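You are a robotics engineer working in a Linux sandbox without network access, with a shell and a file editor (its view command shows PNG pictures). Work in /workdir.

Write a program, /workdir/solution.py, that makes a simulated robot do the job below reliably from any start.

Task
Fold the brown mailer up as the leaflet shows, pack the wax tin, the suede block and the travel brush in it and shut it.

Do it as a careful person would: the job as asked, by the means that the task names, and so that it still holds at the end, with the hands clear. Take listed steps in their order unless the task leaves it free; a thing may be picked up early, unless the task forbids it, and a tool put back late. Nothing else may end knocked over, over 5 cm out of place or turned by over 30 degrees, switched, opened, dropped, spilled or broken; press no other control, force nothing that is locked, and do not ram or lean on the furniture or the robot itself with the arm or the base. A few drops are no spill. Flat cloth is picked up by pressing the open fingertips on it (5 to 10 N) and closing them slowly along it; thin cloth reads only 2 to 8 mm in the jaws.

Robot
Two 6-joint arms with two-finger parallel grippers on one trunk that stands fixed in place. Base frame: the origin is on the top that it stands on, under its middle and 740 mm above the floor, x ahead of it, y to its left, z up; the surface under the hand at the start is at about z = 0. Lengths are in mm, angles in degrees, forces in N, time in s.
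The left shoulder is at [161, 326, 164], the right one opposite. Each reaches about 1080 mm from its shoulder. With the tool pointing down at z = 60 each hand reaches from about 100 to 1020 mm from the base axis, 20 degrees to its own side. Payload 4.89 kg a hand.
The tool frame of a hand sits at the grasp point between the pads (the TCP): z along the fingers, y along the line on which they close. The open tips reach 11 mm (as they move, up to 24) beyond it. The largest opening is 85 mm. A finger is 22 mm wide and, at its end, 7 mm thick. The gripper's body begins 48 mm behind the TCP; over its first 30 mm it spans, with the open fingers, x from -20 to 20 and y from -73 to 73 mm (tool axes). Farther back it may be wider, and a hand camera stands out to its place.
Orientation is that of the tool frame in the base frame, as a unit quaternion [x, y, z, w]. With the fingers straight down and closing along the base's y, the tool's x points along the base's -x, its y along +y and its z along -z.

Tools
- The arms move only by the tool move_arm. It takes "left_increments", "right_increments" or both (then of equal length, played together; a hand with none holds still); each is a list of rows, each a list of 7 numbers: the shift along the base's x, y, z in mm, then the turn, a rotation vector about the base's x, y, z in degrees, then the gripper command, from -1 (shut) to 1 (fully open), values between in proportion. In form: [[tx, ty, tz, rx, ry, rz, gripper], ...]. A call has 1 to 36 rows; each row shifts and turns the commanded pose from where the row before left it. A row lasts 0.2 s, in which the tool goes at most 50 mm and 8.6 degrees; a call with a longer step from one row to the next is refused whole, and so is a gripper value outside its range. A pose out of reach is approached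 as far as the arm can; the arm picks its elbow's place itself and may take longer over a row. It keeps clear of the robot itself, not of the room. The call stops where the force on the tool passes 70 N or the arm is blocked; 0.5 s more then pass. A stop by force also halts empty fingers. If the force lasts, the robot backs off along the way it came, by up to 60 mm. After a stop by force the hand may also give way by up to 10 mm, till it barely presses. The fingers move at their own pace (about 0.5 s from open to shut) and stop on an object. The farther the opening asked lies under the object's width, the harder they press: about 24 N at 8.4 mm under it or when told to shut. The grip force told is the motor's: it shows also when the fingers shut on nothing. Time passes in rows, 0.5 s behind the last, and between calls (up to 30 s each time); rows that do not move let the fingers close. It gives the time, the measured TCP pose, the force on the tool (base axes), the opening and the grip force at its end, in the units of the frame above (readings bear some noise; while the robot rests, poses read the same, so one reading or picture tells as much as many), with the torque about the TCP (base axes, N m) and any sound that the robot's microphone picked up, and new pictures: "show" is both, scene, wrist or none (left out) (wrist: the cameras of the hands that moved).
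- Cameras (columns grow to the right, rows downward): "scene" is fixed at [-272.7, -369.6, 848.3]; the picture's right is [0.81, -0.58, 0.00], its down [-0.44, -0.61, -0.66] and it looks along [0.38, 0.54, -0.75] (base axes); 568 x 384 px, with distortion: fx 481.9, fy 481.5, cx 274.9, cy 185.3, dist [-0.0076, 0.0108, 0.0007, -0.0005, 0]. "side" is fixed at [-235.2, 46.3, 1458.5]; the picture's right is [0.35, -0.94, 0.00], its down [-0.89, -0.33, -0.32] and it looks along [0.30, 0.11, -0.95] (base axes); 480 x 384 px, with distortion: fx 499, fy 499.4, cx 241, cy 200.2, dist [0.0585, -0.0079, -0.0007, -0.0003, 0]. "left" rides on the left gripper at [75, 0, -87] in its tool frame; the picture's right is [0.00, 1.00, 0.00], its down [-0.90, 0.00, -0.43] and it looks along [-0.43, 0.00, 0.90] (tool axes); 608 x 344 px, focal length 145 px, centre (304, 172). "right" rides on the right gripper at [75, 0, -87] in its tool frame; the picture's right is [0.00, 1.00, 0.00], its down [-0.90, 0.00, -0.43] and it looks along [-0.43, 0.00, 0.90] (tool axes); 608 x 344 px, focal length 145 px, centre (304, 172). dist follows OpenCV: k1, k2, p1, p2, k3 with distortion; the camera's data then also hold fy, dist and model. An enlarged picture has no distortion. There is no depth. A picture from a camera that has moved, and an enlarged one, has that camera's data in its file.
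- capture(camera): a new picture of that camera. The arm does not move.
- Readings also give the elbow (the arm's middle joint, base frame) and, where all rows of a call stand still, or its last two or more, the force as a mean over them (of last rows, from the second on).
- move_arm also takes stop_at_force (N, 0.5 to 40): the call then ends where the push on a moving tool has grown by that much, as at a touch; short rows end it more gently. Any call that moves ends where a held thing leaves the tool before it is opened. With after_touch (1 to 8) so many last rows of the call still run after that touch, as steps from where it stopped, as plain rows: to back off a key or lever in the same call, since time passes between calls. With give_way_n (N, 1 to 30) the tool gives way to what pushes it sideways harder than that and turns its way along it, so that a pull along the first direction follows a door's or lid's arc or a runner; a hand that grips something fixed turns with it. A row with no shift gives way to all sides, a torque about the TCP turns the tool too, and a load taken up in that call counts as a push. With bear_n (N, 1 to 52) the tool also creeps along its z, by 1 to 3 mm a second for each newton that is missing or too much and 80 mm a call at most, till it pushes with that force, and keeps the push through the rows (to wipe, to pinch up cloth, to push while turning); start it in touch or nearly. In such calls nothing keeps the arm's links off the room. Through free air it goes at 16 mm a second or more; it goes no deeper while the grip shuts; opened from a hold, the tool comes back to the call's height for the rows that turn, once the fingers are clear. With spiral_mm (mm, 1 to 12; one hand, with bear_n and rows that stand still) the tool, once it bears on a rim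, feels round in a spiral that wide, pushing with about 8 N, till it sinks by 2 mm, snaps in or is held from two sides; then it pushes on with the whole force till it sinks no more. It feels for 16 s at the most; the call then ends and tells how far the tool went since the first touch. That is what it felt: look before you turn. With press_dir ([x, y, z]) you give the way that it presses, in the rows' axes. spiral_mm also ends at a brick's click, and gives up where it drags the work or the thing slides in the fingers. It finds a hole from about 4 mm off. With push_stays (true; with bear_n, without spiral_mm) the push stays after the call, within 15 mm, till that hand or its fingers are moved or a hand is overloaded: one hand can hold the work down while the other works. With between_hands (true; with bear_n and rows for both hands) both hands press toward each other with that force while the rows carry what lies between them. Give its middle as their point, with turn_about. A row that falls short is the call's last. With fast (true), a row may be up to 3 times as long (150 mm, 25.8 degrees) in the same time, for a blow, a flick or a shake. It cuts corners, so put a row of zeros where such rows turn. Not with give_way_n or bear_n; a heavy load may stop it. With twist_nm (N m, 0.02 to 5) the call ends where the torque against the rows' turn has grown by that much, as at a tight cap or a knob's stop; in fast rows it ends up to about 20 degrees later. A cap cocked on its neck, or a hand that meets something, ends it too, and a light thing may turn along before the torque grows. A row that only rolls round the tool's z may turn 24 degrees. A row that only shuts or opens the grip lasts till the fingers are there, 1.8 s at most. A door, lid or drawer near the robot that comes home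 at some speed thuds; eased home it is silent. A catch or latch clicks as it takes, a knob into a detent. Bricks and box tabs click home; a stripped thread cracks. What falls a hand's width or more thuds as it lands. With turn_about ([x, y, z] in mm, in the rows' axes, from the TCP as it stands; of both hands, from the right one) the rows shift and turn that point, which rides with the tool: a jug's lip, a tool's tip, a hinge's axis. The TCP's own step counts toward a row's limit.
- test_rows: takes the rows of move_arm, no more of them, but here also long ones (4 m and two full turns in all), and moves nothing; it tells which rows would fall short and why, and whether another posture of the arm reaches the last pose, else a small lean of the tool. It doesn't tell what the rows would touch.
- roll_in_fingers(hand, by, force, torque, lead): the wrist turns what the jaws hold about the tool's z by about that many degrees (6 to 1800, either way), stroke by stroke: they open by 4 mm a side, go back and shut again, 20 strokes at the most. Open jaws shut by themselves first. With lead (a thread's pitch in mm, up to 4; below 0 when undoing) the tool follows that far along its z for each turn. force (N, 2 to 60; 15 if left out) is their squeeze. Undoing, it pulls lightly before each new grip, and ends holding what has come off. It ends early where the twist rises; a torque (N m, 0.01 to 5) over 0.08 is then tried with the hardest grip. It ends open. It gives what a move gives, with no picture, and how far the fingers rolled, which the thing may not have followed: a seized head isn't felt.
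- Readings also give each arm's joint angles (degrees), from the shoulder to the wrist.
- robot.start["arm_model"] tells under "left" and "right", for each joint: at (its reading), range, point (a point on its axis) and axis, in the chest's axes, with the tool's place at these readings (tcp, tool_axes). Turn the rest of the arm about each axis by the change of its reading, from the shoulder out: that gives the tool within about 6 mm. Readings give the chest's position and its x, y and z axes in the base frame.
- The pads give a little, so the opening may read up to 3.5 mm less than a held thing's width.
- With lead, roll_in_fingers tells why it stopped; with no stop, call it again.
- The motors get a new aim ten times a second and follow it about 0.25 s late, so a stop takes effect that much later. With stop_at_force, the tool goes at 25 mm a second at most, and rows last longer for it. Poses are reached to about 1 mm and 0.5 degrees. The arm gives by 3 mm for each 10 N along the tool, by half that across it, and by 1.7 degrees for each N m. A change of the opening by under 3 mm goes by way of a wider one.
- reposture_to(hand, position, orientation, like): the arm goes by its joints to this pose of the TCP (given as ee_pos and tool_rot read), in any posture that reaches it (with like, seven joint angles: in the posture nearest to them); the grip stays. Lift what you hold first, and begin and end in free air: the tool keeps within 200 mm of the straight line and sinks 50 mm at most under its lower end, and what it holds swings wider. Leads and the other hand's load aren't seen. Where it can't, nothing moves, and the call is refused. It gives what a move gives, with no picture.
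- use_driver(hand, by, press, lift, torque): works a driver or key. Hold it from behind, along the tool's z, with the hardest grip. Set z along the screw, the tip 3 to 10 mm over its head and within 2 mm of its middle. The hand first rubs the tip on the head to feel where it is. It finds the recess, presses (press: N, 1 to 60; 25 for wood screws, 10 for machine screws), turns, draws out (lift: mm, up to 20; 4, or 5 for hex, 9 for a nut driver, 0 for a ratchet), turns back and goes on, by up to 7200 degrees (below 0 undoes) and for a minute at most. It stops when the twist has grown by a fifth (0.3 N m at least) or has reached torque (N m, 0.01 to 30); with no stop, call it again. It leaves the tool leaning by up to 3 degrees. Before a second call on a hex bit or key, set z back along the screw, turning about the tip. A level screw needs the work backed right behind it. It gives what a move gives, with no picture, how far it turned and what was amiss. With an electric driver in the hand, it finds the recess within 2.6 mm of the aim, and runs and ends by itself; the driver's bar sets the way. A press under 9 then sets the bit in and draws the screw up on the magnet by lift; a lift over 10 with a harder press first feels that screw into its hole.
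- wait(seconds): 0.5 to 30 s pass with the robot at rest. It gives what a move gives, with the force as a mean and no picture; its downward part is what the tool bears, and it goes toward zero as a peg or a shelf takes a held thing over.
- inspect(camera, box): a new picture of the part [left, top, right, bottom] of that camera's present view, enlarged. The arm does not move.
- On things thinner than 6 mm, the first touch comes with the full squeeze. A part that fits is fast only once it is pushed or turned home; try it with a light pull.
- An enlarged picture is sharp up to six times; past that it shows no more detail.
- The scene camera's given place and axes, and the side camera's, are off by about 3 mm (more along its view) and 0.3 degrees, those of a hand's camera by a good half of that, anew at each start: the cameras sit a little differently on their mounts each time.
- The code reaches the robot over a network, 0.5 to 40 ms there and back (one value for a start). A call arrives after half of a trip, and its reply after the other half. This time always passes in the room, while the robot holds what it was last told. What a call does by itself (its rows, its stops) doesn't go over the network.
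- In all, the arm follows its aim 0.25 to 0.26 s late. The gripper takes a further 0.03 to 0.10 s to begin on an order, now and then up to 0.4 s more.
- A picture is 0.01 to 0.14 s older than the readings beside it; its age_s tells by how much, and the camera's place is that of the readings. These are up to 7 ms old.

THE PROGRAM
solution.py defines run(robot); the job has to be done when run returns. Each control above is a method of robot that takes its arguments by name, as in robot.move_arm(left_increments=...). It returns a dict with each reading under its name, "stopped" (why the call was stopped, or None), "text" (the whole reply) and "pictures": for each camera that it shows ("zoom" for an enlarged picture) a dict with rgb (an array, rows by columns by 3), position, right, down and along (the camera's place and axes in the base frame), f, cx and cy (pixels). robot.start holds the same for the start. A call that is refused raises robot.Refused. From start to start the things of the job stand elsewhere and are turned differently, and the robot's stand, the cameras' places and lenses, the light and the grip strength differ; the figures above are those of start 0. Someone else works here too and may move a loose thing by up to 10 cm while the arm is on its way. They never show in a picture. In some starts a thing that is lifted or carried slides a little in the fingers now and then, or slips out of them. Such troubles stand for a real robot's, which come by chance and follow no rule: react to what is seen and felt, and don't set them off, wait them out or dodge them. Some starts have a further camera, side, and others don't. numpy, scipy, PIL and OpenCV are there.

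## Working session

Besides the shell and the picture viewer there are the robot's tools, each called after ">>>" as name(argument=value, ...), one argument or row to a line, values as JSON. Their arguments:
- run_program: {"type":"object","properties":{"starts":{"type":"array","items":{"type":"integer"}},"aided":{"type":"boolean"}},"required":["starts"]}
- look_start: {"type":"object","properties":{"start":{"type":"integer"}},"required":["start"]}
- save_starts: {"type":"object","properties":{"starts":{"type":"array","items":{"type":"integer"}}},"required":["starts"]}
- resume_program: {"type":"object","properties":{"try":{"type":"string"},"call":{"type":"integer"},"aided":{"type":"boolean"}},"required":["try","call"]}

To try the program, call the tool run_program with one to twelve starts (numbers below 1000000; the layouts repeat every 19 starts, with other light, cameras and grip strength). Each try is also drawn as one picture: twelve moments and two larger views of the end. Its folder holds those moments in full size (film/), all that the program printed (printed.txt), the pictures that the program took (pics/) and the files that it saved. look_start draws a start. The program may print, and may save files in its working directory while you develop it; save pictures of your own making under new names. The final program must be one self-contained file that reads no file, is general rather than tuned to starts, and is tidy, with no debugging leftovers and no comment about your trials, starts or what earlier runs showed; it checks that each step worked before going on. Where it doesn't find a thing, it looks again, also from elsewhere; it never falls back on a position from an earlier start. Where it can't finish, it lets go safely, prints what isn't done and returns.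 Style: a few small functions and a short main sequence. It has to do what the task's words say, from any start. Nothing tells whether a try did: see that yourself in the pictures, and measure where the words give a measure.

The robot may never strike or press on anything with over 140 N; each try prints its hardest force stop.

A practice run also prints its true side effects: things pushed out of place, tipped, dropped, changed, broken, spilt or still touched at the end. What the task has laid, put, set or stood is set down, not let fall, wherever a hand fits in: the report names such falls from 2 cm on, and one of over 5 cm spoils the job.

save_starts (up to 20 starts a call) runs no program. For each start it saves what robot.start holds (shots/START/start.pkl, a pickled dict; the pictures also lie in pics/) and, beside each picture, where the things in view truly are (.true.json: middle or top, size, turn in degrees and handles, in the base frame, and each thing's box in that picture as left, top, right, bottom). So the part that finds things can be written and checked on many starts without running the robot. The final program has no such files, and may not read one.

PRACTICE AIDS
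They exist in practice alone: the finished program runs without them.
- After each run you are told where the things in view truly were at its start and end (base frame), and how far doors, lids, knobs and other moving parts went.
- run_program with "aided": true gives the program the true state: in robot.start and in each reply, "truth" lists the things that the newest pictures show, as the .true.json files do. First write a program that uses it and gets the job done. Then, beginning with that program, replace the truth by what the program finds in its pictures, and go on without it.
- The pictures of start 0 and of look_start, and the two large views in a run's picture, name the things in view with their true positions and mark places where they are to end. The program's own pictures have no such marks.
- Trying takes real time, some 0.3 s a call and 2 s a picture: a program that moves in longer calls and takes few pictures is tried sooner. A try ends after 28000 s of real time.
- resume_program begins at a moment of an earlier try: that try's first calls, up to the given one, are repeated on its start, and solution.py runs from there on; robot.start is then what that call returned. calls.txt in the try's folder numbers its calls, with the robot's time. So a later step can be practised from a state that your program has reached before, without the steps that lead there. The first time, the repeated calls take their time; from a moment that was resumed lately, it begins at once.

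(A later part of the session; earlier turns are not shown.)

```bash
cd /workdir && sed -n 1,520p solution.py
```

```text
"""Folds the brown mailer, packs the wax tin, the suede block and the travel brush in it, and shuts it.

The cameras on the hands fit a model of the mailer to what they see. The hands move in the mailer's own frame:
its origin lies in the middle of the floor, y points toward the lid, and x toward the right side wall.
Creases are bent past square and held there, since card springs back. Lengths are in mm, angles in degrees.
"""
import re
from collections import namedtuple
from contextlib import suppress

import cv2
import numpy as np
from scipy.ndimage import maximum_filter1d
from scipy.spatial.transform import Rotation

HANDS = {-1: "left", 1: "right"}
PAN_X, PAN_Y, ROOM_WALL = 60.0, 420.0, 700.0
CARD = 1.5


class Failed(Exception):
    """A step that went wrong and may be tried again."""


class GivenUp(Exception):
    """The job cannot be finished."""


# ---- Moving the hands ----

def vec(*values):
    return np.array(values, float)


def unit(degrees):
    return vec(np.cos(np.radians(degrees)), np.sin(np.radians(degrees)))


def wrap(degrees, period=360):
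    return (degrees + period / 2) % period - period / 2


def spin(x=0.0, y=0.0, z=0.0):
    return Rotation.from_rotvec(np.radians([x, y, z]))


def tip_reach(opening):
    """How far the fingertips stand beyond the tool's centre point."""
    return np.sqrt(57.5 ** 2 - (opening / 2 - 5.5) ** 2) - 33.1


def down(camera, lean_x=0.0, lean_y=0.0):
    """Fingers down, the camera toward that bearing, the wrist leaning toward +x and +y."""
    return spin(y=lean_x) * spin(x=-lean_y) * spin(z=camera) * spin(x=180)


def bearing(v):
    return np.degrees(np.arctan2(v[1], v[0]))


def pan_axis(hand):
    return vec(PAN_X, -hand * PAN_Y)


def stretch(hand, wrist):
    """The bearing in which that arm stretches to have its wrist there. The hand's camera cannot swing through it."""
    reach = wrist[:2] - pan_axis(hand)
    return bearing(reach) - hand * np.degrees(np.arcsin(min(1, 133.3 / np.linalg.norm(reach))))


# A waypoint: the point between the fingertips, the tool's turn, the opening, and mm per row to get there.
Way = namedtuple("Way", "tip turn opening pace", defaults=(None, None, 45.0))


def along(way, distance, **changes):
    """The waypoint moved along its own fingers."""
    return way._replace(tip=way.tip + way.turn.apply([0, 0, distance]), **changes)


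def level_with(way, z):
    return way._replace(tip=vec(*way.tip[:2], z))


def above(way, height, **changes):
    return way._replace(tip=way.tip + [0, 0, height], **changes)


class Arms:
    """Moves the hands (-1 left, 1 right) along waypoints given in a frame on the table."""

    def __init__(self, robot):
        self.robot, self.reading, self.clicked = robot, robot.start, False
        self.origin, self.axes, self.standing = vec(0, 0, 0), spin(), []
        self.opening = {h: float(np.clip(self.read(h, "opening"), 0, 85)) for h in HANDS}
        self.aim = {h: self.measured(h) for h in HANDS}

    def read(self, hand, name):
        return np.array(self.reading[f"{HANDS[hand]}_{name}"], float)

    def measured(self, hand):
        return self.read(hand, "ee_pos"), Rotation.from_quat(self.read(hand, "tool_rot"))

    def set_frame(self, x, y, yaw):
        self.origin, self.axes = vec(x, y, self.origin[2]), spin(z=yaw)

    def force(self, hand):
        return self.axes.inv().apply(self.read(hand, "ft_force"))

    def stretch_way(self, hand):
        """The level direction in which that arm stretches out."""
        return self.axes.inv().apply([*unit(stretch(hand, self.aim[hand][0])), 0])[:2]

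    def to_base(self, way):
        return way._replace(tip=self.origin + self.axes.apply(way.tip), turn=self.axes * way.turn)

    def from_base(self, way):
        return way._replace(tip=self.axes.inv().apply(way.tip - self.origin), turn=self.axes.inv() * way.turn)

    def local(self, pose, opening):
        tip = pose[0] + pose[1].apply([0, 0, tip_reach(opening)])
        return self.from_base(Way(tip, pose[1], opening))

    def at(self, hand):
        return self.local(self.aim[hand], self.opening[hand])

    def felt(self, hand):
        return self.local(self.measured(hand), float(np.clip(self.read(hand, "opening"), 0, 85)))

    def trust_reading(self, *hands):
        """In free air, count from where the hand really is, which cancels the arm's sag."""
        for hand in hands:
            self.aim[hand] = self.measured(hand)

    def poses(self, hand, ways):
        """One tool pose and opening for each row along the waypoints."""
        here, out = self.at(hand), []
        for way in ways:
            if way.tip is None and way.opening is not None:
                way = along(here, tip_reach(way.opening) - tip_reach(here.opening), opening=way.opening)
            way = Way(*(old if new is None else new for old, new in zip(here, way)))
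            shift, turn = np.subtract(way.tip, here.tip), (way.turn * here.turn.inv()).as_rotvec()
            sweep = np.degrees(np.linalg.norm(turn))
            count = max(np.linalg.norm(shift) / way.pace, sweep / min(8.0, way.pace), 1.0)
            for part in np.linspace(0, 1, int(np.ceil(count - 1e-6)) + 1)[1:]:
                opening = here.opening + part * (way.opening - here.opening)
                tip, tool, *_ = eased(hand, self.to_base(Way(here.tip + part * shift, Rotation.from_rotvec(part * turn) * here.turn)))
                out.append((tip - tool.apply([0, 0, tip_reach(opening)]), tool, opening))
            here = way
        return out

    def move(self, paths, **options):
        """Plays each hand's waypoints together. Where something slips from the fingers it goes on; the caller checks its grip."""
        plans = {h: self.poses(h, ways) for h, ways in paths.items()}
        resting = {h: [(*self.aim[h], self.opening[h])] for h in HANDS if h not in plans}
        first, length, stops = 0, max(map(len, plans.values())), 0
        while first < length:
            steps = range(first, min(first + 36, length))
            rows = {f"{HANDS[h]}_increments": [self.row(h, *plan[min(i, len(plan) - 1)]) for i in steps] for h, plan in plans.items()}
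            self.reading = self.robot.move_arm(**rows, **options)
            self.clicked |= "click" in self.reading["text"]
            stop = self.reading["stopped"] or "out of reach" * ("out of reach" in self.reading["text"])
            if not stop:
                first += 36
                continue
            stops, row = stops + 1, re.search(r"row (\d+)", stop)
            first += int(row.group(1)) - 1 if row else 0
            self.opening.update({h: plan[min(first, len(plan) - 1)][2] for h, plan in plans.items()})
            self.trust_reading(*HANDS)
            if "stop_at_force" in options:
                return
            if stops > 3 or "left the tool" not in stop:
                raise Failed(stop)
            plans.update(resting)

    def row(self, hand, place, tool, opening):
        """The next row for move_arm, shortened to what a row may do."""
        shift, turn = place - self.aim[hand][0], np.degrees((tool * self.aim[hand][1].inv()).as_rotvec())
        part = min(1.0, 49.9 / (np.linalg.norm(shift) + 1e-9), 8.55 / (np.linalg.norm(turn) + 1e-9))
        self.aim[hand], self.opening[hand] = (self.aim[hand][0] + part * shift, spin(*part * turn) * self.aim[hand][1]), opening
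        return [float(v) for v in (*part * shift, *part * turn, np.clip(opening / 42.5 - 1, -1, 1))]

    def go(self, hand, *ways, **options):
        return self.move({hand: ways}, **options)


def pause(seconds):
    return [Way(None)] * round(seconds / 0.2)


def rise(arms, height, *hands):
    """Lifts the hands straight up, if they are lower than that."""
    arms.move({h: [Way(vec(*arms.at(h).tip[:2], max(height, arms.at(h).tip[2])))] for h in hands})


def let_go(arms):
    """Sets down or frees whatever the hands hold, and lifts them off the work. The lower one, which may pin it, goes last."""
    for hand in sorted(HANDS, key=lambda h: -arms.at(h).tip[2]):
        width = float(arms.read(hand, "opening"))
        holding = width > arms.opening[hand] + 1
        with suppress(Failed):
            if holding:
                if width > 12:
                    arms.go(hand, Way(arms.at(hand).tip * [1, 1, 0], pace=5), stop_at_force=5)
                arms.go(hand, Way(None, opening=min(85, max(36, width + 12))), *pause(0.4))
            if holding or arms.at(hand).tip[2] < 100:
                arms.go(hand, along(arms.at(hand), -45, pace=15))
        with suppress(Failed):
            rise(arms, 130, hand)
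        arms.trust_reading(hand)


# ---- Room for the arms ----

def balls(*rods):
    """Rows of x, y, z and radius that fill these rods, each given by its ends and radius."""
    return np.vstack([np.linspace([*a, r], [*b, r], 2 + int(np.linalg.norm(np.subtract(a, b)) / 30)) for a, b, r in rods])


def gap(these, those):
    return (np.linalg.norm(these[:, None, :3] - those[None, :, :3], axis=2) - these[:, 3:] - those[:, 3]).min()


MAST = balls(((0, 0, 0), (0, 0, 30), 48), ((-60, 0, 75), (35, 0, 75), 25), ((10, 0, 80), (-110, 0, 850), 20))


def arm_shape(hand, way):
    """Balls for the arm's base and upper arm, its forearm and its hand, and the degrees that its joints have left."""
    mirror = vec(1, hand, 1, 1)
    tip, (camera, jaws, fingers) = way.tip * mirror[:3], way.turn.apply(np.eye(3)) * mirror[:3]
    wrist, shoulder = tip - 266 * fingers, vec(*pan_axis(1), 163)
    ahead, side = vec(*unit(stretch(1, wrist)), 0), vec(*unit(stretch(1, wrist) + 90), 0)
    outer = np.cross(fingers, side) / np.linalg.norm(np.cross(fingers, side))
    knee = wrist - 100 * outer - 127 * side
    span = vec((knee - shoulder) @ ahead, knee[2] - 163)
    length = np.clip(np.linalg.norm(span), 40, 816)
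    lift = unit(bearing(span) + np.degrees(np.arccos((425 ** 2 + length ** 2 - 392 ** 2) / (850 * length))))
    elbow = shoulder + 425 * (lift[0] * ahead + [0, 0, lift[1]])
    near = balls((shoulder - [0, 0, 143], shoulder, 62), (shoulder + 58 * side, shoulder + 158 * side, 60), (shoulder + 138 * side, elbow + 138 * side, 50))
    middle = balls((elbow + 20 * side, elbow + 150 * side, 57), (elbow + 7 * side, knee, 38))
    far = balls((knee - 20 * side, knee + 110 * side, 41), (wrist - 110 * outer, wrist - 10 * outer, 41), (wrist - 22 * fingers, tip - 114 * fingers, 41),
                (tip - 134 * fingers + 40 * camera, tip - 123 * fingers + 81 * camera, 24), (tip - 90 * fingers - 55 * jaws, tip - 90 * fingers + 55 * jaws, 20))
    twist = abs(bearing([-camera @ outer, camera @ np.cross(fingers, outer)]))
    return near * mirror, middle * mirror, far * mirror, min(175 - twist, (length - 118) / 2, (810 - length) / 2)


def shoulder_room(near, far, tip):
    """The robot keeps a hand, fingertips included, well off its own shoulder."""
    return gap(near, np.vstack([far, (*tip, 8)])) - 45


def room(hand, way, obstacles):
    """About how many millimetres the arm has to spare at a waypoint in the base frame."""
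    near, middle, far, joints = arm_shape(hand, way)
    whole = np.vstack([near, middle, far])
    return min(2 * joints, shoulder_room(near, far, way.tip), gap(whole, MAST), gap(whole, obstacles),
               (far[:, 2] - far[:, 3]).min() + 10, ROOM_WALL - 10 - (far[:, 0] + far[:, 3]).max())


def roomiest(options, room_of, enough):
    """The first option that has room enough, else the one with the most."""
    tried = []
    for option in options:
        tried.append((room_of(option), option))
        if tried[-1][0] >= enough:
            break
    return max(tried, key=lambda pair: pair[0])[1]


def eased(hand, way):
    """The waypoint in the base frame, its wrist leaning outward a little if the arm would otherwise meet its own shoulder."""
    def spare(way):
        near, _, far, _ = arm_shape(hand, way)
        if (far[:, 0] + far[:, 3]).max() > ROOM_WALL:
            raise Failed("the arm would meet the wall")
        return gap(near, far) - 45

    axis = unit(bearing((way.tip - way.turn.apply([0, 0, 266]))[:2] - pan_axis(hand)) + 90)
    return roomiest((way._replace(turn=spin(*lean * axis) * way.turn) for lean in range(13)), spare, 2)


def polar_path(hand, here, goal, height, wider):
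    """Waypoints in the base frame, at one height, round the arm's own base and the way that the wrist can turn."""
    def polar(way):
        fingers, reach = way.turn.apply([0, 0, 1]), way.tip[:2] - pan_axis(hand)
        lean = vec(fingers[1], -fingers[0], 0) * np.degrees(np.arccos(min(1, -fingers[2]))) / (np.hypot(*fingers[:2]) + 1e-9)
        twist = bearing((spin(*-lean) * way.turn).apply([1, 0, 0])) - stretch(hand, way.tip - 266 * fingers)
        return vec(np.linalg.norm(reach), (hand * bearing(reach) + 120) % 360 - 120, twist % 360, *lean)

    start, end, ways = polar(here), polar(goal), []
    steps = int(np.abs((end - start) / [45, 2600 / max(start[0], end[0]), 7.5, 7.5, 7.5, 7.5]).max()) + 1
    for part in np.linspace(0, 1, steps + 1)[1:]:
        radius, angle, twist, *lean = start + part * (end - start)
        tip = vec(*pan_axis(hand) + (radius + wider * np.sin(np.pi * part)) * unit(hand * angle), height)
        ways.append(Way(tip, spin(*lean) * down(twist + stretch(hand, tip + spin(*lean).apply([0, 0, 266]))), goal.opening))
    return ways


# Balls round the fingertips, for the fingers and what they may hold.
LOAD = np.array([(0, 0, 30, 40), *((*30 * unit(a), 0, 10) for a in range(0, 360, 60))])


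def in_the_open(hand, way, height, other_shoulder, obstacles):
    """The waypoint in the base frame, shifted aside if a shoulder or the mast keeps the hand from rising there."""
    def spare(way):
        near, _, far, joints = arm_shape(hand, eased(hand, way))
        body = min(shoulder_room(near, far, way.tip), gap(far, other_shoulder) - 13, gap(far, MAST) + 5, 2 * joints + 8)
        return vec(body, gap(LOAD + (*way.tip, 0), obstacles))

    def room_by(foot):
        with suppress(Failed):
            aside = [spare(way._replace(tip=tip)) - np.minimum(0, spare(way) - 0.5) for tip in np.linspace(way.tip, foot.tip, 3)[1:]]
            return min(np.min(aside), *(spare(level_with(foot, z))[0] for z in np.linspace(way.tip[2], max(height, 250), 8)[1:]))
        return -np.inf

    feet = [way._replace(tip=way.tip + (*shift * unit(angle), 0)) for shift in (30, 60, 90, 130) for angle in range(0, 360, 30)]
    return roomiest([way, *feet], room_by, 0)


def route(arms, hand, goal, height, things=(), skim=None):
    """Waypoints to the goal at that height, or higher or wider where the other arm, the leaflet or those things are in the way.
    Told a lower height to skim at, they keep as near to it as there is room, and end over the goal."""
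    def room_on(ways):
        return min(min(gap(LOAD + (*way.tip, 0), obstacles), room(hand, way, obstacles)) for way in ways)

    here, goal = arms.to_base(arms.at(hand)), arms.to_base(level_with(goal, skim or goal.tip[2]))
    other = arm_shape(-hand, arms.to_base(arms.at(-hand)))
    obstacles = np.vstack([*other[:3], *arms.standing, *things])
    start, end = (in_the_open(hand, way, height, other[0], obstacles) for way in (here, goal))
    path = roomiest((polar_path(hand, start, end, height + higher, wider) for higher in (0, 50, 110, 180) for wider in (0, 50, -50, 100, -100, -150)), room_on, 10)
    if skim:
        lows = [roomiest((level_with(way, z) for z in np.arange(skim, way.tip[2], 8)), lambda low: room_on([low]), min(10, room_on([way]) - 2)).tip[2] for way in path]
        path = [level_with(way, z)._replace(pace=35) for way, z in zip(path, maximum_filter1d(lows, 3))]
    first = [start._replace(pace=20)] * (start is not here) + [level_with(start, max(path[0].tip[2], here.tip[2]))]
    last = [goal] * (not skim) if end is goal else [end, goal._replace(pace=20)]
    return [arms.from_base(way) for way in (*first, *path, *last)]


def standing_by(arms, hand):
    return arms.from_base(Way(vec(340, -hand * 250, 280), down(180), 0))


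def stand_by(arms, hand):
    goal = standing_by(arms, hand)
    if np.linalg.norm(goal.tip - arms.at(hand).tip) > 20:
        arms.go(hand, *route(arms, hand, goal, 280))


# ---- The mailer's model, and fitting it to pictures ----

def both_halves(*outline):
    return [*outline, *((-x, y) for x, y in outline[::-1])]


def blank_panels():
    """Each panel's parent, a point and the direction of its crease, and its outline on the flat blank."""
    ear = [(83.5, 51.5), (125, 51.5), (128.5, 55), (128.5, 93), (103, 107.5), (83.5, 109)]
    wing = [(77.5, 112.5), (90, 116), (100, 121), (110, 128), (120, 138), (131.5, 152), (131.5, 181.5), (77.5, 200)]
    corner = [vec(52, 239.5) + 22 * unit(a) for a in range(0, 91, 15)]
    notch = [vec(0, -110) + 10.5 * unit(a) for a in (0, 30, 60)]
    panels = {"floor": (None, (0, 0), (1, 0), both_halves((85.8, -48.7), (85.8, 48.7))),
              "front": ("floor", (0, -48.7), (-1, 0), both_halves((83.5, -48.7), (83.5, -110), *notch, (0, -99.5))),
              "back": ("floor", (0, 48.7), (1, 0), both_halves((83.5, 48.7), (83.5, 110.4))),
              "lid": ("back", (0, 110.4), (1, 0), both_halves((77.5, 110.4), (77.5, 205.3))),
              "tuck": ("lid", (0, 205.3), (1, 0), both_halves((74, 205.3), *corner))}
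    for hand, side in HANDS.items():
        for name, parent, outline in (("front ear", "front", np.multiply(ear, (1, -1))), ("back ear", "back", ear), ("wing", "lid", wing),
                                      ("wall", "floor", [(85.8, -49), (147.8, -49), (147.8, 49), (85.8, 49)]),
                                      ("rim", f"{side} wall", [(147.8, -47), (152.3, -47), (152.3, 47), (147.8, 47)]),
                                      ("inner", f"{side} rim", [(152.3, -46.5), (213.3, -43.3), (213.3, 43.3), (152.3, 46.5)])):
            panels[f"{side} {name}"] = (parent, (hand * outline[0][0], 0), (0, -hand), np.multiply(outline, (hand, 1)))
    return panels


PANELS = blank_panels()
CREASES = list(PANELS)[1:]


def edge_pairs(outline):
    """Points every few millimetres round an outline, each followed by one a little farther on."""
    points = []
    for a, b in zip(np.array(outline), np.roll(outline, -1, 0)):
        count = int(np.linalg.norm(b - a) / 6)
        points += [a + (b - a) * (k + 0.5 + step) / count for k in range(count) for step in (0, 0.1)]
    return points


CORNERS = [np.array([(*p, 0, 1) for p in panel[3]]) for panel in PANELS.values()]
EDGES = [np.array([(*p, 0, 1) for p in edge_pairs(panel[3])]) for panel in PANELS.values()]


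def folded(shape, points):
    """Each panel's points in the base frame, for a shape that gives x, y, yaw and the creases' angles."""
    frames = {}
    for name, (parent, point, axis, _) in PANELS.items():
        frame = np.eye(4)
        if parent:
            frame[:3, :3] = cv2.Rodrigues(np.radians(shape[name]) * vec(*axis, 0))[0]
            frame[:3, 3] = vec(*point, 0) - frame[:3, :2] @ point
        else:
            frame[:3, :3], frame[:3, 3] = cv2.Rodrigues(np.radians([0, 0, shape["yaw"]]))[0], (shape["x"], shape["y"], CARD / 2)
        frames[name] = frames.get(parent, np.eye(4)) @ frame
    return [p @ frame[:3].T for p, frame in zip(points, frames.values())]


def flat(x, y, yaw):
    return {"x": x, "y": y, "yaw": yaw, **dict.fromkeys(CREASES, 0.0)}


def camera_axes(picture):
    return np.array([picture["right"], picture["down"], picture["along"]])


def in_view(picture, points):
    return (points - picture["position"]) @ camera_axes(picture).T


def pixels(picture, seen):
    return seen[..., :2] / np.maximum(seen[..., 2:], 1) * picture["f"] + (picture["cx"] - 0.5, picture["cy"] - 0.5)


def sample(image, where):
    return cv2.remap(image, where.astype(np.float32), None, cv2.INTER_LINEAR, borderValue=0)


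def ramp(values, low, high):
    return np.clip((values - low) / (high - low), 0, 1).astype(np.float32)


# Edges of the open gripper in its own camera's view, in the tool frame: two ends, and a step toward the background.
GRIPPER_EDGES = (((-10.4, 42.6, 5), (-10.4, 42.6, -25), (0, -0.9, 0)), ((11.6, 43.6, 8.1), (11.6, 48, 8.1), (0, 0, 0.9)),
                 ((12.6, 8, -49.4), (12.6, 12, -49.4), (0, 0, 0.45)))


def mount_error(picture, place, turn):
    """How far a hand's camera sits off its given place, along its own axes, from where it sees the dark gripper."""
    errors = np.mgrid[-4:4:25j, -4:4:25j, -7:7:43j].reshape(3, -1).T
    green, contrast = cv2.GaussianBlur(picture["rgb"][..., 1].astype(np.float32), (0, 0), 0.8), 0
    for side in (-1, 1):
        points = np.vstack([(np.linspace(a, b, 5) + np.multiply(step, side)) * (1, y, 1) for a, b, step in GRIPPER_EDGES for y in (-1, 1)])
        contrast += side * sample(green, pixels(picture, in_view(picture, place + turn.apply(points)) - errors[:, None])).sum(axis=1)
    return errors[np.argmax(contrast - (errors ** 2).sum(axis=1))]


TABLE_TINT = (-18, 17)


def tints(picture):
    """How warm, how yellow and how bright each pixel is. The first two are ratios of the channels, which shade hardly changes."""
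    r, g, b = 100 * np.log(cv2.GaussianBlur(picture["rgb"].astype(np.float32), (0, 0), 0.8) + 8).transpose(2, 0, 1)
    return np.dstack([r - g, g - b, g])


def colour_cast(picture):
    """How far a camera's tints are off, judged by the green table top between the arms."""
    top = sample(tints(picture), pixels(picture, in_view(picture, np.mgrid[0:260:5, -340:340:5, :1][..., 0].T)))
    return np.float32([*np.median(top[(top[..., 0] < -4) & (top[..., 2] > 410)], axis=0)[:2] - TABLE_TINT, 0])


def tinted(picture, cast):
    """Adds colour maps to a picture."""
    warm, yellow, g = (tints(picture) - cast).transpose(2, 0, 1)
    brown = np.clip((yellow + 0.5 * warm - 24) / 12, -1, 1)
    card = brown * np.where(brown > 0, ramp(yellow, 14, 24), np.maximum(ramp(-warm, 2, 8) * ramp(g, 350, 390), ramp(g, 460, 485)))
    green = -warm * ramp(yellow + 0.4 * warm, -2, 4) * ramp(g, 385, 400)
    table = ramp(green / np.median(np.append(green[green > 6], 20)), 0.3, 0.5)
    return {**picture, "card": card, "table": table, "thing": 1 - table, "red": ramp(warm - yellow, 8, 35),
            "blue": ramp(-yellow, 15, 40), "orange": ramp(warm + yellow + (g + warm - 480) / 5, 35, 95), "light": (g + warm) / 100}


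def silhouette(picture, outlines):
    mask = np.zeros(picture["rgb"].shape[:2], np.uint8)
    for outline in outlines:
        seen, kept = in_view(picture, outline), []
        for a, b in zip(seen, np.roll(seen, -1, 0)):
            kept += [a] * int(a[2] > 8) + [a + (b - a) * (8 - a[2]) / (b[2] - a[2] + 1e-9)] * int((a[2] > 8) != (b[2] > 8))
        if kept:
            cv2.fillPoly(mask, [np.int32(8 * pixels(picture, np.array(kept)))], 1, shift=3)
    return mask


def agreement(shape, pictures):
    """Card pixels under a shape speak for it. Others speak more strongly against it, as other things are brown too."""
    outlines = folded(shape, CORNERS)
    covered = np.concatenate([p["card"][silhouette(p, outlines) > 0] for p in pictures])
    return float(np.minimum(covered, 3 * covered).sum())


def edge_errors(picture, shape, points, reach):
    """How many mm the card's outline lies off the model's, at the points where that shows; and how each change moves them."""
    seen, mask = in_view(picture, points), silhouette(picture, folded(shape, CORNERS))
    place, scale = pixels(picture, seen[:, ::2]), seen[0, ::2, 2] / picture["f"]
    normal = (pixels(picture, seen[0, 1::2]) - place[0]) @ [[0, 1], [-1, 0]]
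    normal /= np.linalg.norm(normal, axis=1, keepdims=True) + 1e-9
    inside = sample(mask, place[0, :, None] + normal[:, None] * vec(-2.5, 2.5)[:, None]).astype(int) @ (1, -1)
    normal *= inside[:, None]
    steps = np.arange(-reach - 4, reach + 5)
    profile = sample(picture["card"], place[0, :, None] + normal[:, None] * steps[:, None])
    smooth = cv2.blur(profile, (3, 1))
    clear = np.minimum(smooth[:, 1:-7], -smooth[:, 7:-1])
    best = np.argmax(clear - 0.3 * (steps[4:-4] / reach) ** 2, axis=1)
    window = np.take_along_axis(profile, best[:, None] + np.arange(9), axis=1)
    offset = best - reach - 4.5 + ramp(window, -0.3, 0.3).sum(axis=1)
    good = (clear.max(axis=1) > 0.4) & (seen[0, ::2, 2] > 25)
    moves = np.einsum("pni,ni->np", place[1:] - place[0], normal)
    return (offset * scale - CARD / 2)[good], (moves * scale[:, None])[good]


def fitted(guess, doubts, pictures):
    """The shape near the guess whose outline best meets the pictures; doubts tells what may be off, and how far."""
    shape, spread = dict(guess), vec(*doubts.values())
    for reach, near in ((30, 12), (20, 8), (14, 5), (10, 3), (8, 2), (6, 1.5), (6, 1.5)):
        points = np.array([np.vstack(folded(s, EDGES)) for s in (shape, *({**shape, k: shape[k] + 0.1} for k in doubts))])
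        errors, moves = map(np.concatenate, zip(*(edge_errors(p, shape, points, reach) for p in pictures)))
        moves, strayed, step = 10 * moves, vec(*(shape[k] - guess[k] for k in doubts)), np.zeros(len(doubts))
        for _ in range(4):
            weighted = moves.T / (1 + ((errors - moves @ step) / near) ** 2) ** 2 / (2 * near) ** 2
            step = np.linalg.solve(weighted @ moves + np.diag(spread ** -2), weighted @ errors - strayed / spread ** 2)
        shape.update({k: shape[k] + change for k, change in zip(doubts, step)})
    return shape, errors
```

```bash
cd /workdir && cp solution.py final_068.py && md5sum solution.py && sed -n 1560,1705p solution.py
```

```text
6983c8451cc4d631f661833978a7cb79  solution.py
    end = arms.from_base(arms.to_base(touch)._replace(tip=arms.to_base(touch).tip + (*shift, 0)))
    stand_by(arms, -1)
    arms.go(1, *route(arms, 1, above(touch, 6), 90))
    arms.trust_reading(1)
    arms.go(1, touch._replace(pace=3))
    arms.go(1, *pause(0.6), end._replace(pace=5), bear_n=8)
    arms.trust_reading(1)
    arms.go(1, above(end, 90))
    eyes.shape.update(zip("xy", eyes.pose()[:2] + 0.7 * shift))
    eyes.follow()


def turn_blank(arms, eyes, poses):
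    """Drags the blank round by its front wall, and lets that spring back between the open jaws."""
    if eyes.pose()[0] < 90:
        raise Failed("the blank lies too near the robot for both hands")
    grab_flap(arms, eyes, FRONT_FLAP)
    arms.go(1, pinch(FRONT_FLAP, 90, pace=6))
    eyes.shape["front"] = 90
    drag(arms, eyes, poses)
    grip = arms.at(1)
    arms.go(1, Way(None, opening=85), *pause(0.4), Way(grip.tip + (0, 4, 35), spin(x=-16) * grip.turn, pace=12), Way(vec(0, 60, 110), grip.turn))
    eyes.shape["front"] = 49
    eyes.follow()


def fetch_blank(arms, eyes):
    """Clears the way and drags the blank to the work spot, where the right hand keeps hold of the tuck flap.
    Where no flap can be had, the blank is first slid part of the way."""
    for _ in range(10):
        ways = drags(eyes)
        clear_away(arms, eyes, footprint(eyes.table, [flat(*pose) for _, poses in ways for pose in poses], 35))
        flap, poses = ways[0]
        if not eyes.recognised:
            eyes.look_over({k: eyes.shape[k] for k in ("front", "tuck") if eyes.shape[k] > 5})
        if eyes.off(poses[0]) > 15:
            continue
        try:
            if flap is FRONT_FLAP:
                turn_blank(arms, eyes, poses[1:])
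                continue
            grab_raised_tuck(arms, eyes) if eyes.shape["back"] > 6 or eyes.shape["tuck"] > 35 else grab_flap(arms, eyes, flap)
            drag(arms, eyes, poses[1:])
            if eyes.off(poses[-1]) < 8:
                return
        except Failed:
            pass
        let_go(arms)
        eyes.follow({flap.crease: eyes.shape[flap.crease] / 2})
        if eyes.recognised and eyes.off(poses[0]) < 15 and eyes.off(poses[6]) > 12:
            with suppress(Failed):
                slide_blank(arms, eyes, poses[6])
    raise GivenUp("the blank could not be brought to the work spot")


def recentre(arms, eyes):
    """Brings the open tray back to the work spot if it has strayed: by its front wall or, till that stands, by its floor."""
    work, front = work_spot(eyes.table), eyes.shape["front"]
    if eyes.shape["back"] < 60 or eyes.shape["lid"] > 10:
        return
    for _ in range(3):
        if front < 60 and np.linalg.norm((eyes.pose() - work)[:2]) > 35:
            let_go(arms)
            slide_blank(arms, eyes, work)
            look_out(arms)
    if front >= 60 and (np.abs(wrap(eyes.pose() - work)) > (22, 22, 10)).any():
        grip = Way(vec(30, -HINGE_Y - 40 * unit(front)[0], 38), down(0), 40)
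        let_go(arms)
        stand_by(arms, -1)
        arms.go(1, *route(arms, 1, above(grip, 45), 130))
        close_on(arms, grip)
        drag(arms, eyes, between(eyes.pose(), work)[1:])
        arms.go(1, Way(None, opening=40), *pause(0.4), above(arms.at(1), 70, opening=40))
        look_out(arms)
        eyes.follow({"front": front})


# ---- The job ----

def fold(arms, eyes, step, *where, to, within, also=(), tries=3):
    """Repeats a step until the creases are seen at the angles that it is to give them; others also move with it.
    What looks wrong from where the hands end is first looked at from both sides."""
    def wrong(seen):
        return ", ".join(f"the {k} crease stands at {seen[k]:.0f} instead of {to[k]} degrees" for k in to if abs(seen[k] - to[k]) > within)

    angles = {**to, **dict(also)}
    for _ in range(tries):
        with suppress(Failed):
            recentre(arms, eyes)
            step(arms, eyes, *where)
            if not wrong(eyes.follow(angles)):
                break
        let_go(arms)
        if not wrong(eyes.look_over(angles)):
            break
    else:
        raise GivenUp(wrong(eyes.shape))
    eyes.shape.update(angles)


def both(part, angle):
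    return {f"{side} {part}": angle for side in HANDS.values()}


def fold_tray(arms, eyes):
    eyes.survey()
    fold(arms, eyes, fold_back_wall, to={"back": 81, "lid": -38}, within=14, also={"tuck": 40, **both("back ear", -12)}, tries=4)
    fold(arms, eyes, fold_front_wall, to={"front": 88}, within=14, also=both("front ear", -15))
    for hand in (1, -1):
        fold(arms, eyes, fold_ears, hand, to={f"{HANDS[hand]} {wall} ear": 90 for wall in ("front", "back")}, within=20)
    fold(arms, eyes, right_walls, to=UPRIGHT, within=8, also={"lid": -36})
    for hand in (1, -1):
        fold(arms, eyes, fold_side, hand, to=side_angles(hand), within=14, also=UPRIGHT, tries=4)


def pack(arms, eyes):
    rise(arms, 130, *HANDS)
    for name in ITEMS:
        with suppress(Failed):
            recentre(arms, eyes)
        pack_item(arms, eyes, name)
    look_out(arms)
    eyes.follow({k: eyes.shape[k] for k in ("back", "lid")})


def close_box(arms, eyes):
    for hand in (1, -1):
        fold(arms, eyes, fold_wing, hand, to={f"{HANDS[hand]} wing": 92}, within=25, also={"lid": -9, "back": 85, "tuck": 38})
    fold(arms, eyes, swing_lid, to={"lid": 37}, within=14, also={"tuck": 45, "back": 90})
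    fold(arms, eyes, crease_tuck, to={"tuck": 62}, within=11)
    fold(arms, eyes, shut_lid, to={"lid": 90, "tuck": 90}, within=13, also={"front": 85}, tries=4)
    fold(arms, eyes, square_up, to={"lid": 90, "front": 88}, within=13, tries=2)


def run(robot):
    arms = Arms(robot)
    eyes = Eyes(arms)
    to_do = {"folding the mailer": fold_tray, "packing it": pack, "shutting it": close_box}
    try:
        for name in list(to_do):
            to_do[name](arms, eyes)
            del to_do[name]
        print("The mailer is folded, packed and shut.")
    except (Failed, GivenUp, robot.Refused) as trouble:
        print(f"Not done: {', '.join(to_do)} ({trouble}).")
        let_go(arms)
```

>>> run_program(
  starts=[2012,2013,2014,2015,2016,2017,2018,2019,2020,2021,2022,2023],
)

```text
start 2012: the program ran to its end; ended at 548 s after 288 calls; force stops 0; side effects: none; picture: runs/068_start2012/film.png
truly, at the start (base frame, mm): brown mailer middle [170.0, -51.0, 1.0], turned -98.0 degrees; wax tin middle [170.0, -331.0, 9.0], turned -122.0 degrees; brown mailer inside top [174.0, -51.0, 2.0], turned -98.0 degrees; suede block middle [19.0, 195.0, 8.0], turned 42.0 degrees; travel brush middle [317.0, -308.0, 11.0], turned 89.0 degrees; brown mailer tuck flap middle [401.0, -85.0, 1.0], turned to -0.0 degrees (shut 90.0, open 0.0); brown mailer left lid wing middle [342.0, 25.0, 1.0], turned to 0.0 degrees (shut 90.0, open 0.0); brown mailer lid middle [326.0, -74.0, 1.0], turned to -0.0 degrees (shut 90.0, open 0.0); brown mailer left back ear middle [262.0, 41.0, 1.0], turned to 0.0 degrees (shut 90.0, open 0.0); brown mailer back wall middle [249.0, -63.0, 1.0], turned to -0.0 degrees (shut 90.0, open 0.0); brown mailer right lid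 wing middle [312.0, -173.0, 1.0], turned to 0.0 degrees (shut 90.0, open 0.0); brown mailer right back ear middle [232.0, -166.0, 1.0], turned to 0.0 degrees (shut 90.0, open 0.0); brown mailer left outer wall middle [187.0, 65.0, 1.0], turned to -0.0 degrees (shut 90.0, open 0.0); brown mailer left wall top middle [192.0, 98.0, 1.0], turned to -0.0 degrees (shut 90.0, open 0.0); brown mailer left inner wall middle [197.0, 130.0, 1.0], turned to -0.0 degrees (shut 90.0, open 0.0); brown mailer right outer wall middle [153.0, -167.0, 1.0], turned to -0.0 degrees (shut 90.0, open 0.0)
truly, at the end (base frame, mm): brown mailer middle [254.0, -28.0, 1.0], turned -88.0 degrees; brown mailer inside top [258.0, -28.0, 2.0], turned -88.0 degrees; suede block middle [286.0, -43.0, 10.0], turned -88.0 degrees; travel brush middle [257.0, 4.0, 13.0], turned 3.0 degrees; brown mailer left wall top middle [252.0, 56.0, 63.0], turned to 85.0 degrees (shut 90.0, open 0.0); brown mailer right wall top middle [257.0, -112.0, 63.0], turned to 83.8 degrees (shut 90.0, open 0.0); brown mailer left back ear middle [279.0, 56.0, 30.0], turned to 89.4 degrees (shut 90.0, open 0.0); brown mailer left lid wing middle [253.0, 48.0, 38.0], turned to 93.0 degrees (shut 90.0, open 0.0); brown mailer right back ear middle [283.0, -111.0, 30.0], turned to 89.4 degrees (shut 90.0, open 0.0); brown mailer left outer wall middle [252.0, 58.0, 32.0], turned to 89.6 degrees (shut 90.0, open 0.0); brown mailer left inner wall middle [252.0, 53.0, 33.0], turned to 94.3 degrees (shut 90.0, open 0.0); brown mailer right lid wing middle [257.0, -105.0, 38.0], turned to 92.3 degrees (shut 90.0, open 0.0); brown mailer right outer wall middle [257.0, -114.0, 32.0], turned to 89.6 degrees (shut 90.0, open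 0.0); brown mailer right inner wall middle [256.0, -109.0, 33.0], turned to 95.5 degrees (shut 90.0, open 0.0); brown mailer left front ear middle [224.0, 55.0, 31.0], turned to 89.4 degrees (shut 90.0, open 0.0); brown mailer right front ear middle [228.0, -113.0, 31.0], turned to 89.4 degrees (shut 90.0, open 0.0)
truly, parts that move: brown mailer tuck flap turns from 90 (shut) to 0 (open) degrees: -0 at the start, -0 to 111.8 on the way, 88.5 at the end; brown mailer left lid wing turns from 90 (shut) to 0 (open) degrees: 0 at the start, 0 to 172 on the way, 93 at the end; brown mailer lid turns from 90 (shut) to 0 (open) degrees: -0 at the start, -77 to 91.1 on the way, 91 at the end; brown mailer left back ear turns from 90 (shut) to 0 (open) degrees: 0 at the start, -27.7 to 149.6 on the way, 89.4 at the end; brown mailer back wall turns from 90 (shut) to 0 (open) degrees: -0 at the start, -0.1 to 150.4 on the way, 91.2 at the end; brown mailer right lid wing turns from 90 (shut) to 0 (open) degrees: 0 at the start, 0 to 172 on the way, 92.3 at the end; brown mailer right back ear turns from 90 (shut) to 0 (open) degrees: 0 at the start, -27.7 to 149 on the way, 89.4 at the end; brown mailer left outer wall turns from 90 (shut) to 0 (open) degrees: -0 at the start, -0 to 90.4 on the way, 89.6 at the end
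The mailer is folded, packed and shut.

start 2013: the program ran to its end; ended at 599 s after 315 calls; force stops 0; side effects: none; picture: runs/068_start2013/film.png
truly, at the start (base frame, mm): brown mailer middle [163.0, 87.0, 1.0], turned -98.0 degrees; wax tin middle [214.0, -307.0, 9.0], turned 135.0 degrees; brown mailer inside top [167.0, 87.0, 2.0], turned -98.0 degrees; suede block middle [220.0, 367.0, 8.0], turned -56.0 degrees; travel brush middle [356.0, -197.0, 11.0], turned -60.0 degrees; mailer leaflet middle [459.0, 447.0, 133.0], turned -94.0 degrees; brown mailer left lid wing middle [334.0, 165.0, 1.0], turned to 0.0 degrees (shut 90.0, open 0.0); brown mailer tuck flap middle [394.0, 55.0, 1.0], turned to -0.0 degrees (shut 90.0, open 0.0); brown mailer lid middle [320.0, 65.0, 1.0], turned to -0.0 degrees (shut 90.0, open 0.0); brown mailer left back ear middle [255.0, 180.0, 1.0], turned to 0.0 degrees (shut 90.0, open 0.0)
truly, at the end (base frame, mm): brown mailer middle [250.0, -16.0, 1.0], turned -88.0 degrees; wax tin middle [234.0, -42.0, 11.0], turned 0.0 degrees; brown mailer inside top [254.0, -16.0, 2.0], turned -88.0 degrees; suede block middle [284.0, -29.0, 10.0], turned 92.0 degrees; travel brush middle [254.0, 14.0, 13.0], turned 2.0 degrees; brown mailer left wall top middle [246.0, 67.0, 63.0], turned to 85.4 degrees (shut 90.0, open 0.0); brown mailer right wall top middle [253.0, -100.0, 63.0], turned to 82.0 degrees (shut 90.0, open 0.0); brown mailer right back ear middle [281.0, -99.0, 31.0], turned to 89.4 degrees (shut 90.0, open 0.0); brown mailer left back ear middle [274.0, 68.0, 31.0], turned to 89.4 degrees (shut 90.0, open 0.0); brown mailer left lid wing middle [249.0, 60.0, 39.0], turned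 to 92.8 degrees (shut 90.0, open 0.0); brown mailer right lid wing middle [255.0, -93.0, 39.0], turned to 92.8 degrees (shut 90.0, open 0.0); brown mailer left outer wall middle [246.0, 70.0, 32.0], turned to 89.6 degrees (shut 90.0, open 0.0); brown mailer right outer wall middle [253.0, -102.0, 32.0], turned to 89.6 degrees (shut 90.0, open 0.0); brown mailer right inner wall middle [253.0, -97.0, 33.0], turned to 97.2 degrees (shut 90.0, open 0.0); brown mailer left inner wall middle [247.0, 64.0, 33.0], turned to 93.9 degrees (shut 90.0, open 0.0); brown mailer left front ear middle [218.0, 66.0, 31.0], turned to 89.4 degrees (shut 90.0, open 0.0)
truly, parts that move: brown mailer left lid wing turns from 90 (shut) to 0 (open) degrees: 0 at the start, 0 to 172 on the way, 92.8 at the end; brown mailer tuck flap turns from 90 (shut) to 0 (open) degrees: -0 at the start, -0 to 108.4 on the way, 87 at the end; brown mailer lid turns from 90 (shut) to 0 (open) degrees: -0 at the start, -74.8 to 92.4 on the way, 92.3 at the end; brown mailer left back ear turns from 90 (shut) to 0 (open) degrees: 0 at the start, -27.1 to 144.5 on the way, 89.4 at the end; brown mailer back wall turns from 90 (shut) to 0 (open) degrees: -0 at the start, -0.1 to 149 on the way, 89 at the end; brown mailer left outer wall turns from 90 (shut) to 0 (open) degrees: -0 at the start, -0 to 90.4 on the way, 89.6 at the end; brown mailer right lid wing turns from 90 (shut) to 0 (open) degrees: 0 at the start, 0 to 172 on the way, 92.8 at the end; brown mailer left wall top turns from 90 (shut) to 0 (open) degrees: -0 at the start, -0 to 88.3 on the way, 85.4 at the end
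The mailer is folded, packed and shut.

start 2014: the program ran to its end; ended at 590 s after 322 calls; force stops 0; side effects: none; picture: runs/068_start2014/film.png
truly, at the start (base frame, mm): brown mailer middle [52.0, 166.0, 1.0], turned -126.0 degrees; wax tin middle [133.0, -148.0, 9.0], turned -144.0 degrees; brown mailer inside top [55.0, 164.0, 2.0], turned -126.0 degrees; suede block middle [291.0, 280.0, 8.0], turned -93.0 degrees; travel brush middle [379.0, -31.0, 11.0], turned 124.0 degrees; mailer leaflet middle [517.0, 552.0, 133.0], turned -87.0 degrees; brown mailer tuck flap middle [240.0, 29.0, 1.0], turned to -0.0 degrees (shut 90.0, open 0.0); brown mailer left lid wing middle [239.0, 154.0, 1.0], turned to 0.0 degrees (shut 90.0, open 0.0); brown mailer lid middle [179.0, 73.0, 1.0], turned to -0.0 degrees (shut 90.0, open 0.0); brown mailer left back ear middle [176.0, 205.0, 1.0], turned to 0.0 degrees (shut 90.0, open 0.0); brown mailer right lid wing middle [120.0, -8.0, 1.0], turned to 0.0 degrees (shut 90.0, open 0.0); brown mailer back wall middle [116.0, 119.0, 1.0], turned to -0.0 degrees (shut 90.0, open 0.0)
truly, at the end (base frame, mm): brown mailer middle [261.0, -19.0, 1.0], turned -87.0 degrees; wax tin middle [245.0, -45.0, 11.0], turned 94.0 degrees; brown mailer inside top [265.0, -19.0, 2.0], turned -87.0 degrees; suede block middle [294.0, -32.0, 10.0], turned -87.0 degrees; travel brush middle [265.0, 14.0, 13.0], turned 2.0 degrees; brown mailer left wall top middle [257.0, 65.0, 63.0], turned to 87.2 degrees (shut 90.0, open 0.0); brown mailer right wall top middle [265.0, -103.0, 63.0], turned to 83.3 degrees (shut 90.0, open 0.0); brown mailer left back ear middle [284.0, 66.0, 30.0], turned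 to 89.4 degrees (shut 90.0, open 0.0); brown mailer left lid wing middle [258.0, 57.0, 38.0], turned to 92.6 degrees (shut 90.0, open 0.0); brown mailer left outer wall middle [257.0, 67.0, 32.0], turned to 89.6 degrees (shut 90.0, open 0.0); brown mailer right back ear middle [292.0, -101.0, 30.0], turned to 89.4 degrees (shut 90.0, open 0.0); brown mailer left inner wall middle [257.0, 62.0, 33.0], turned to 92.1 degrees (shut 90.0, open 0.0); brown mailer right lid wing middle [265.0, -95.0, 38.0], turned to 92.4 degrees (shut 90.0, open 0.0); brown mailer right outer wall middle [265.0, -105.0, 32.0], turned to 89.6 degrees (shut 90.0, open 0.0); brown mailer right inner wall middle [265.0, -100.0, 33.0], turned to 96.0 degrees (shut 90.0, open 0.0); brown mailer left front ear middle [229.0, 63.0, 31.0], turned to 89.4 degrees (shut 90.0, open 0.0)
truly, parts that move: brown mailer tuck flap turns from 90 (shut) to 0 (open) degrees: -0 at the start, -0 to 111.2 on the way, 88.4 at the end; brown mailer left lid wing turns from 90 (shut) to 0 (open) degrees: 0 at the start, 0 to 172 on the way, 92.6 at the end; brown mailer lid turns from 90 (shut) to 0 (open) degrees: -0 at the start, -75.7 to 91.3 on the way, 91.2 at the end; brown mailer left back ear turns from 90 (shut) to 0 (open) degrees: 0 at the start, -27.5 to 149.1 on the way, 89.4 at the end; brown mailer right lid wing turns from 90 (shut) to 0 (open) degrees: 0 at the start, 0 to 172 on the way, 92.4 at the end; brown mailer back wall turns from 90 (shut) to 0 (open) degrees: -0 at the start, -0.1 to 149.1 on the way, 91.2 at the end; brown mailer left outer wall turns from 90 (shut) to 0 (open) degrees: -0 at the start, -0 to 90.4 on the way, 89.6 at the end; brown mailer left wall top turns from 90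 (shut) to 0 (open) degrees: -0 at the start, -0 to 90 on the way, 87.2 at the end
The mailer is folded, packed and shut.

start 2015: the program ran to its end; ended at 686 s after 390 calls; force stops 0; side effects: none; picture: runs/068_start2015/film.png
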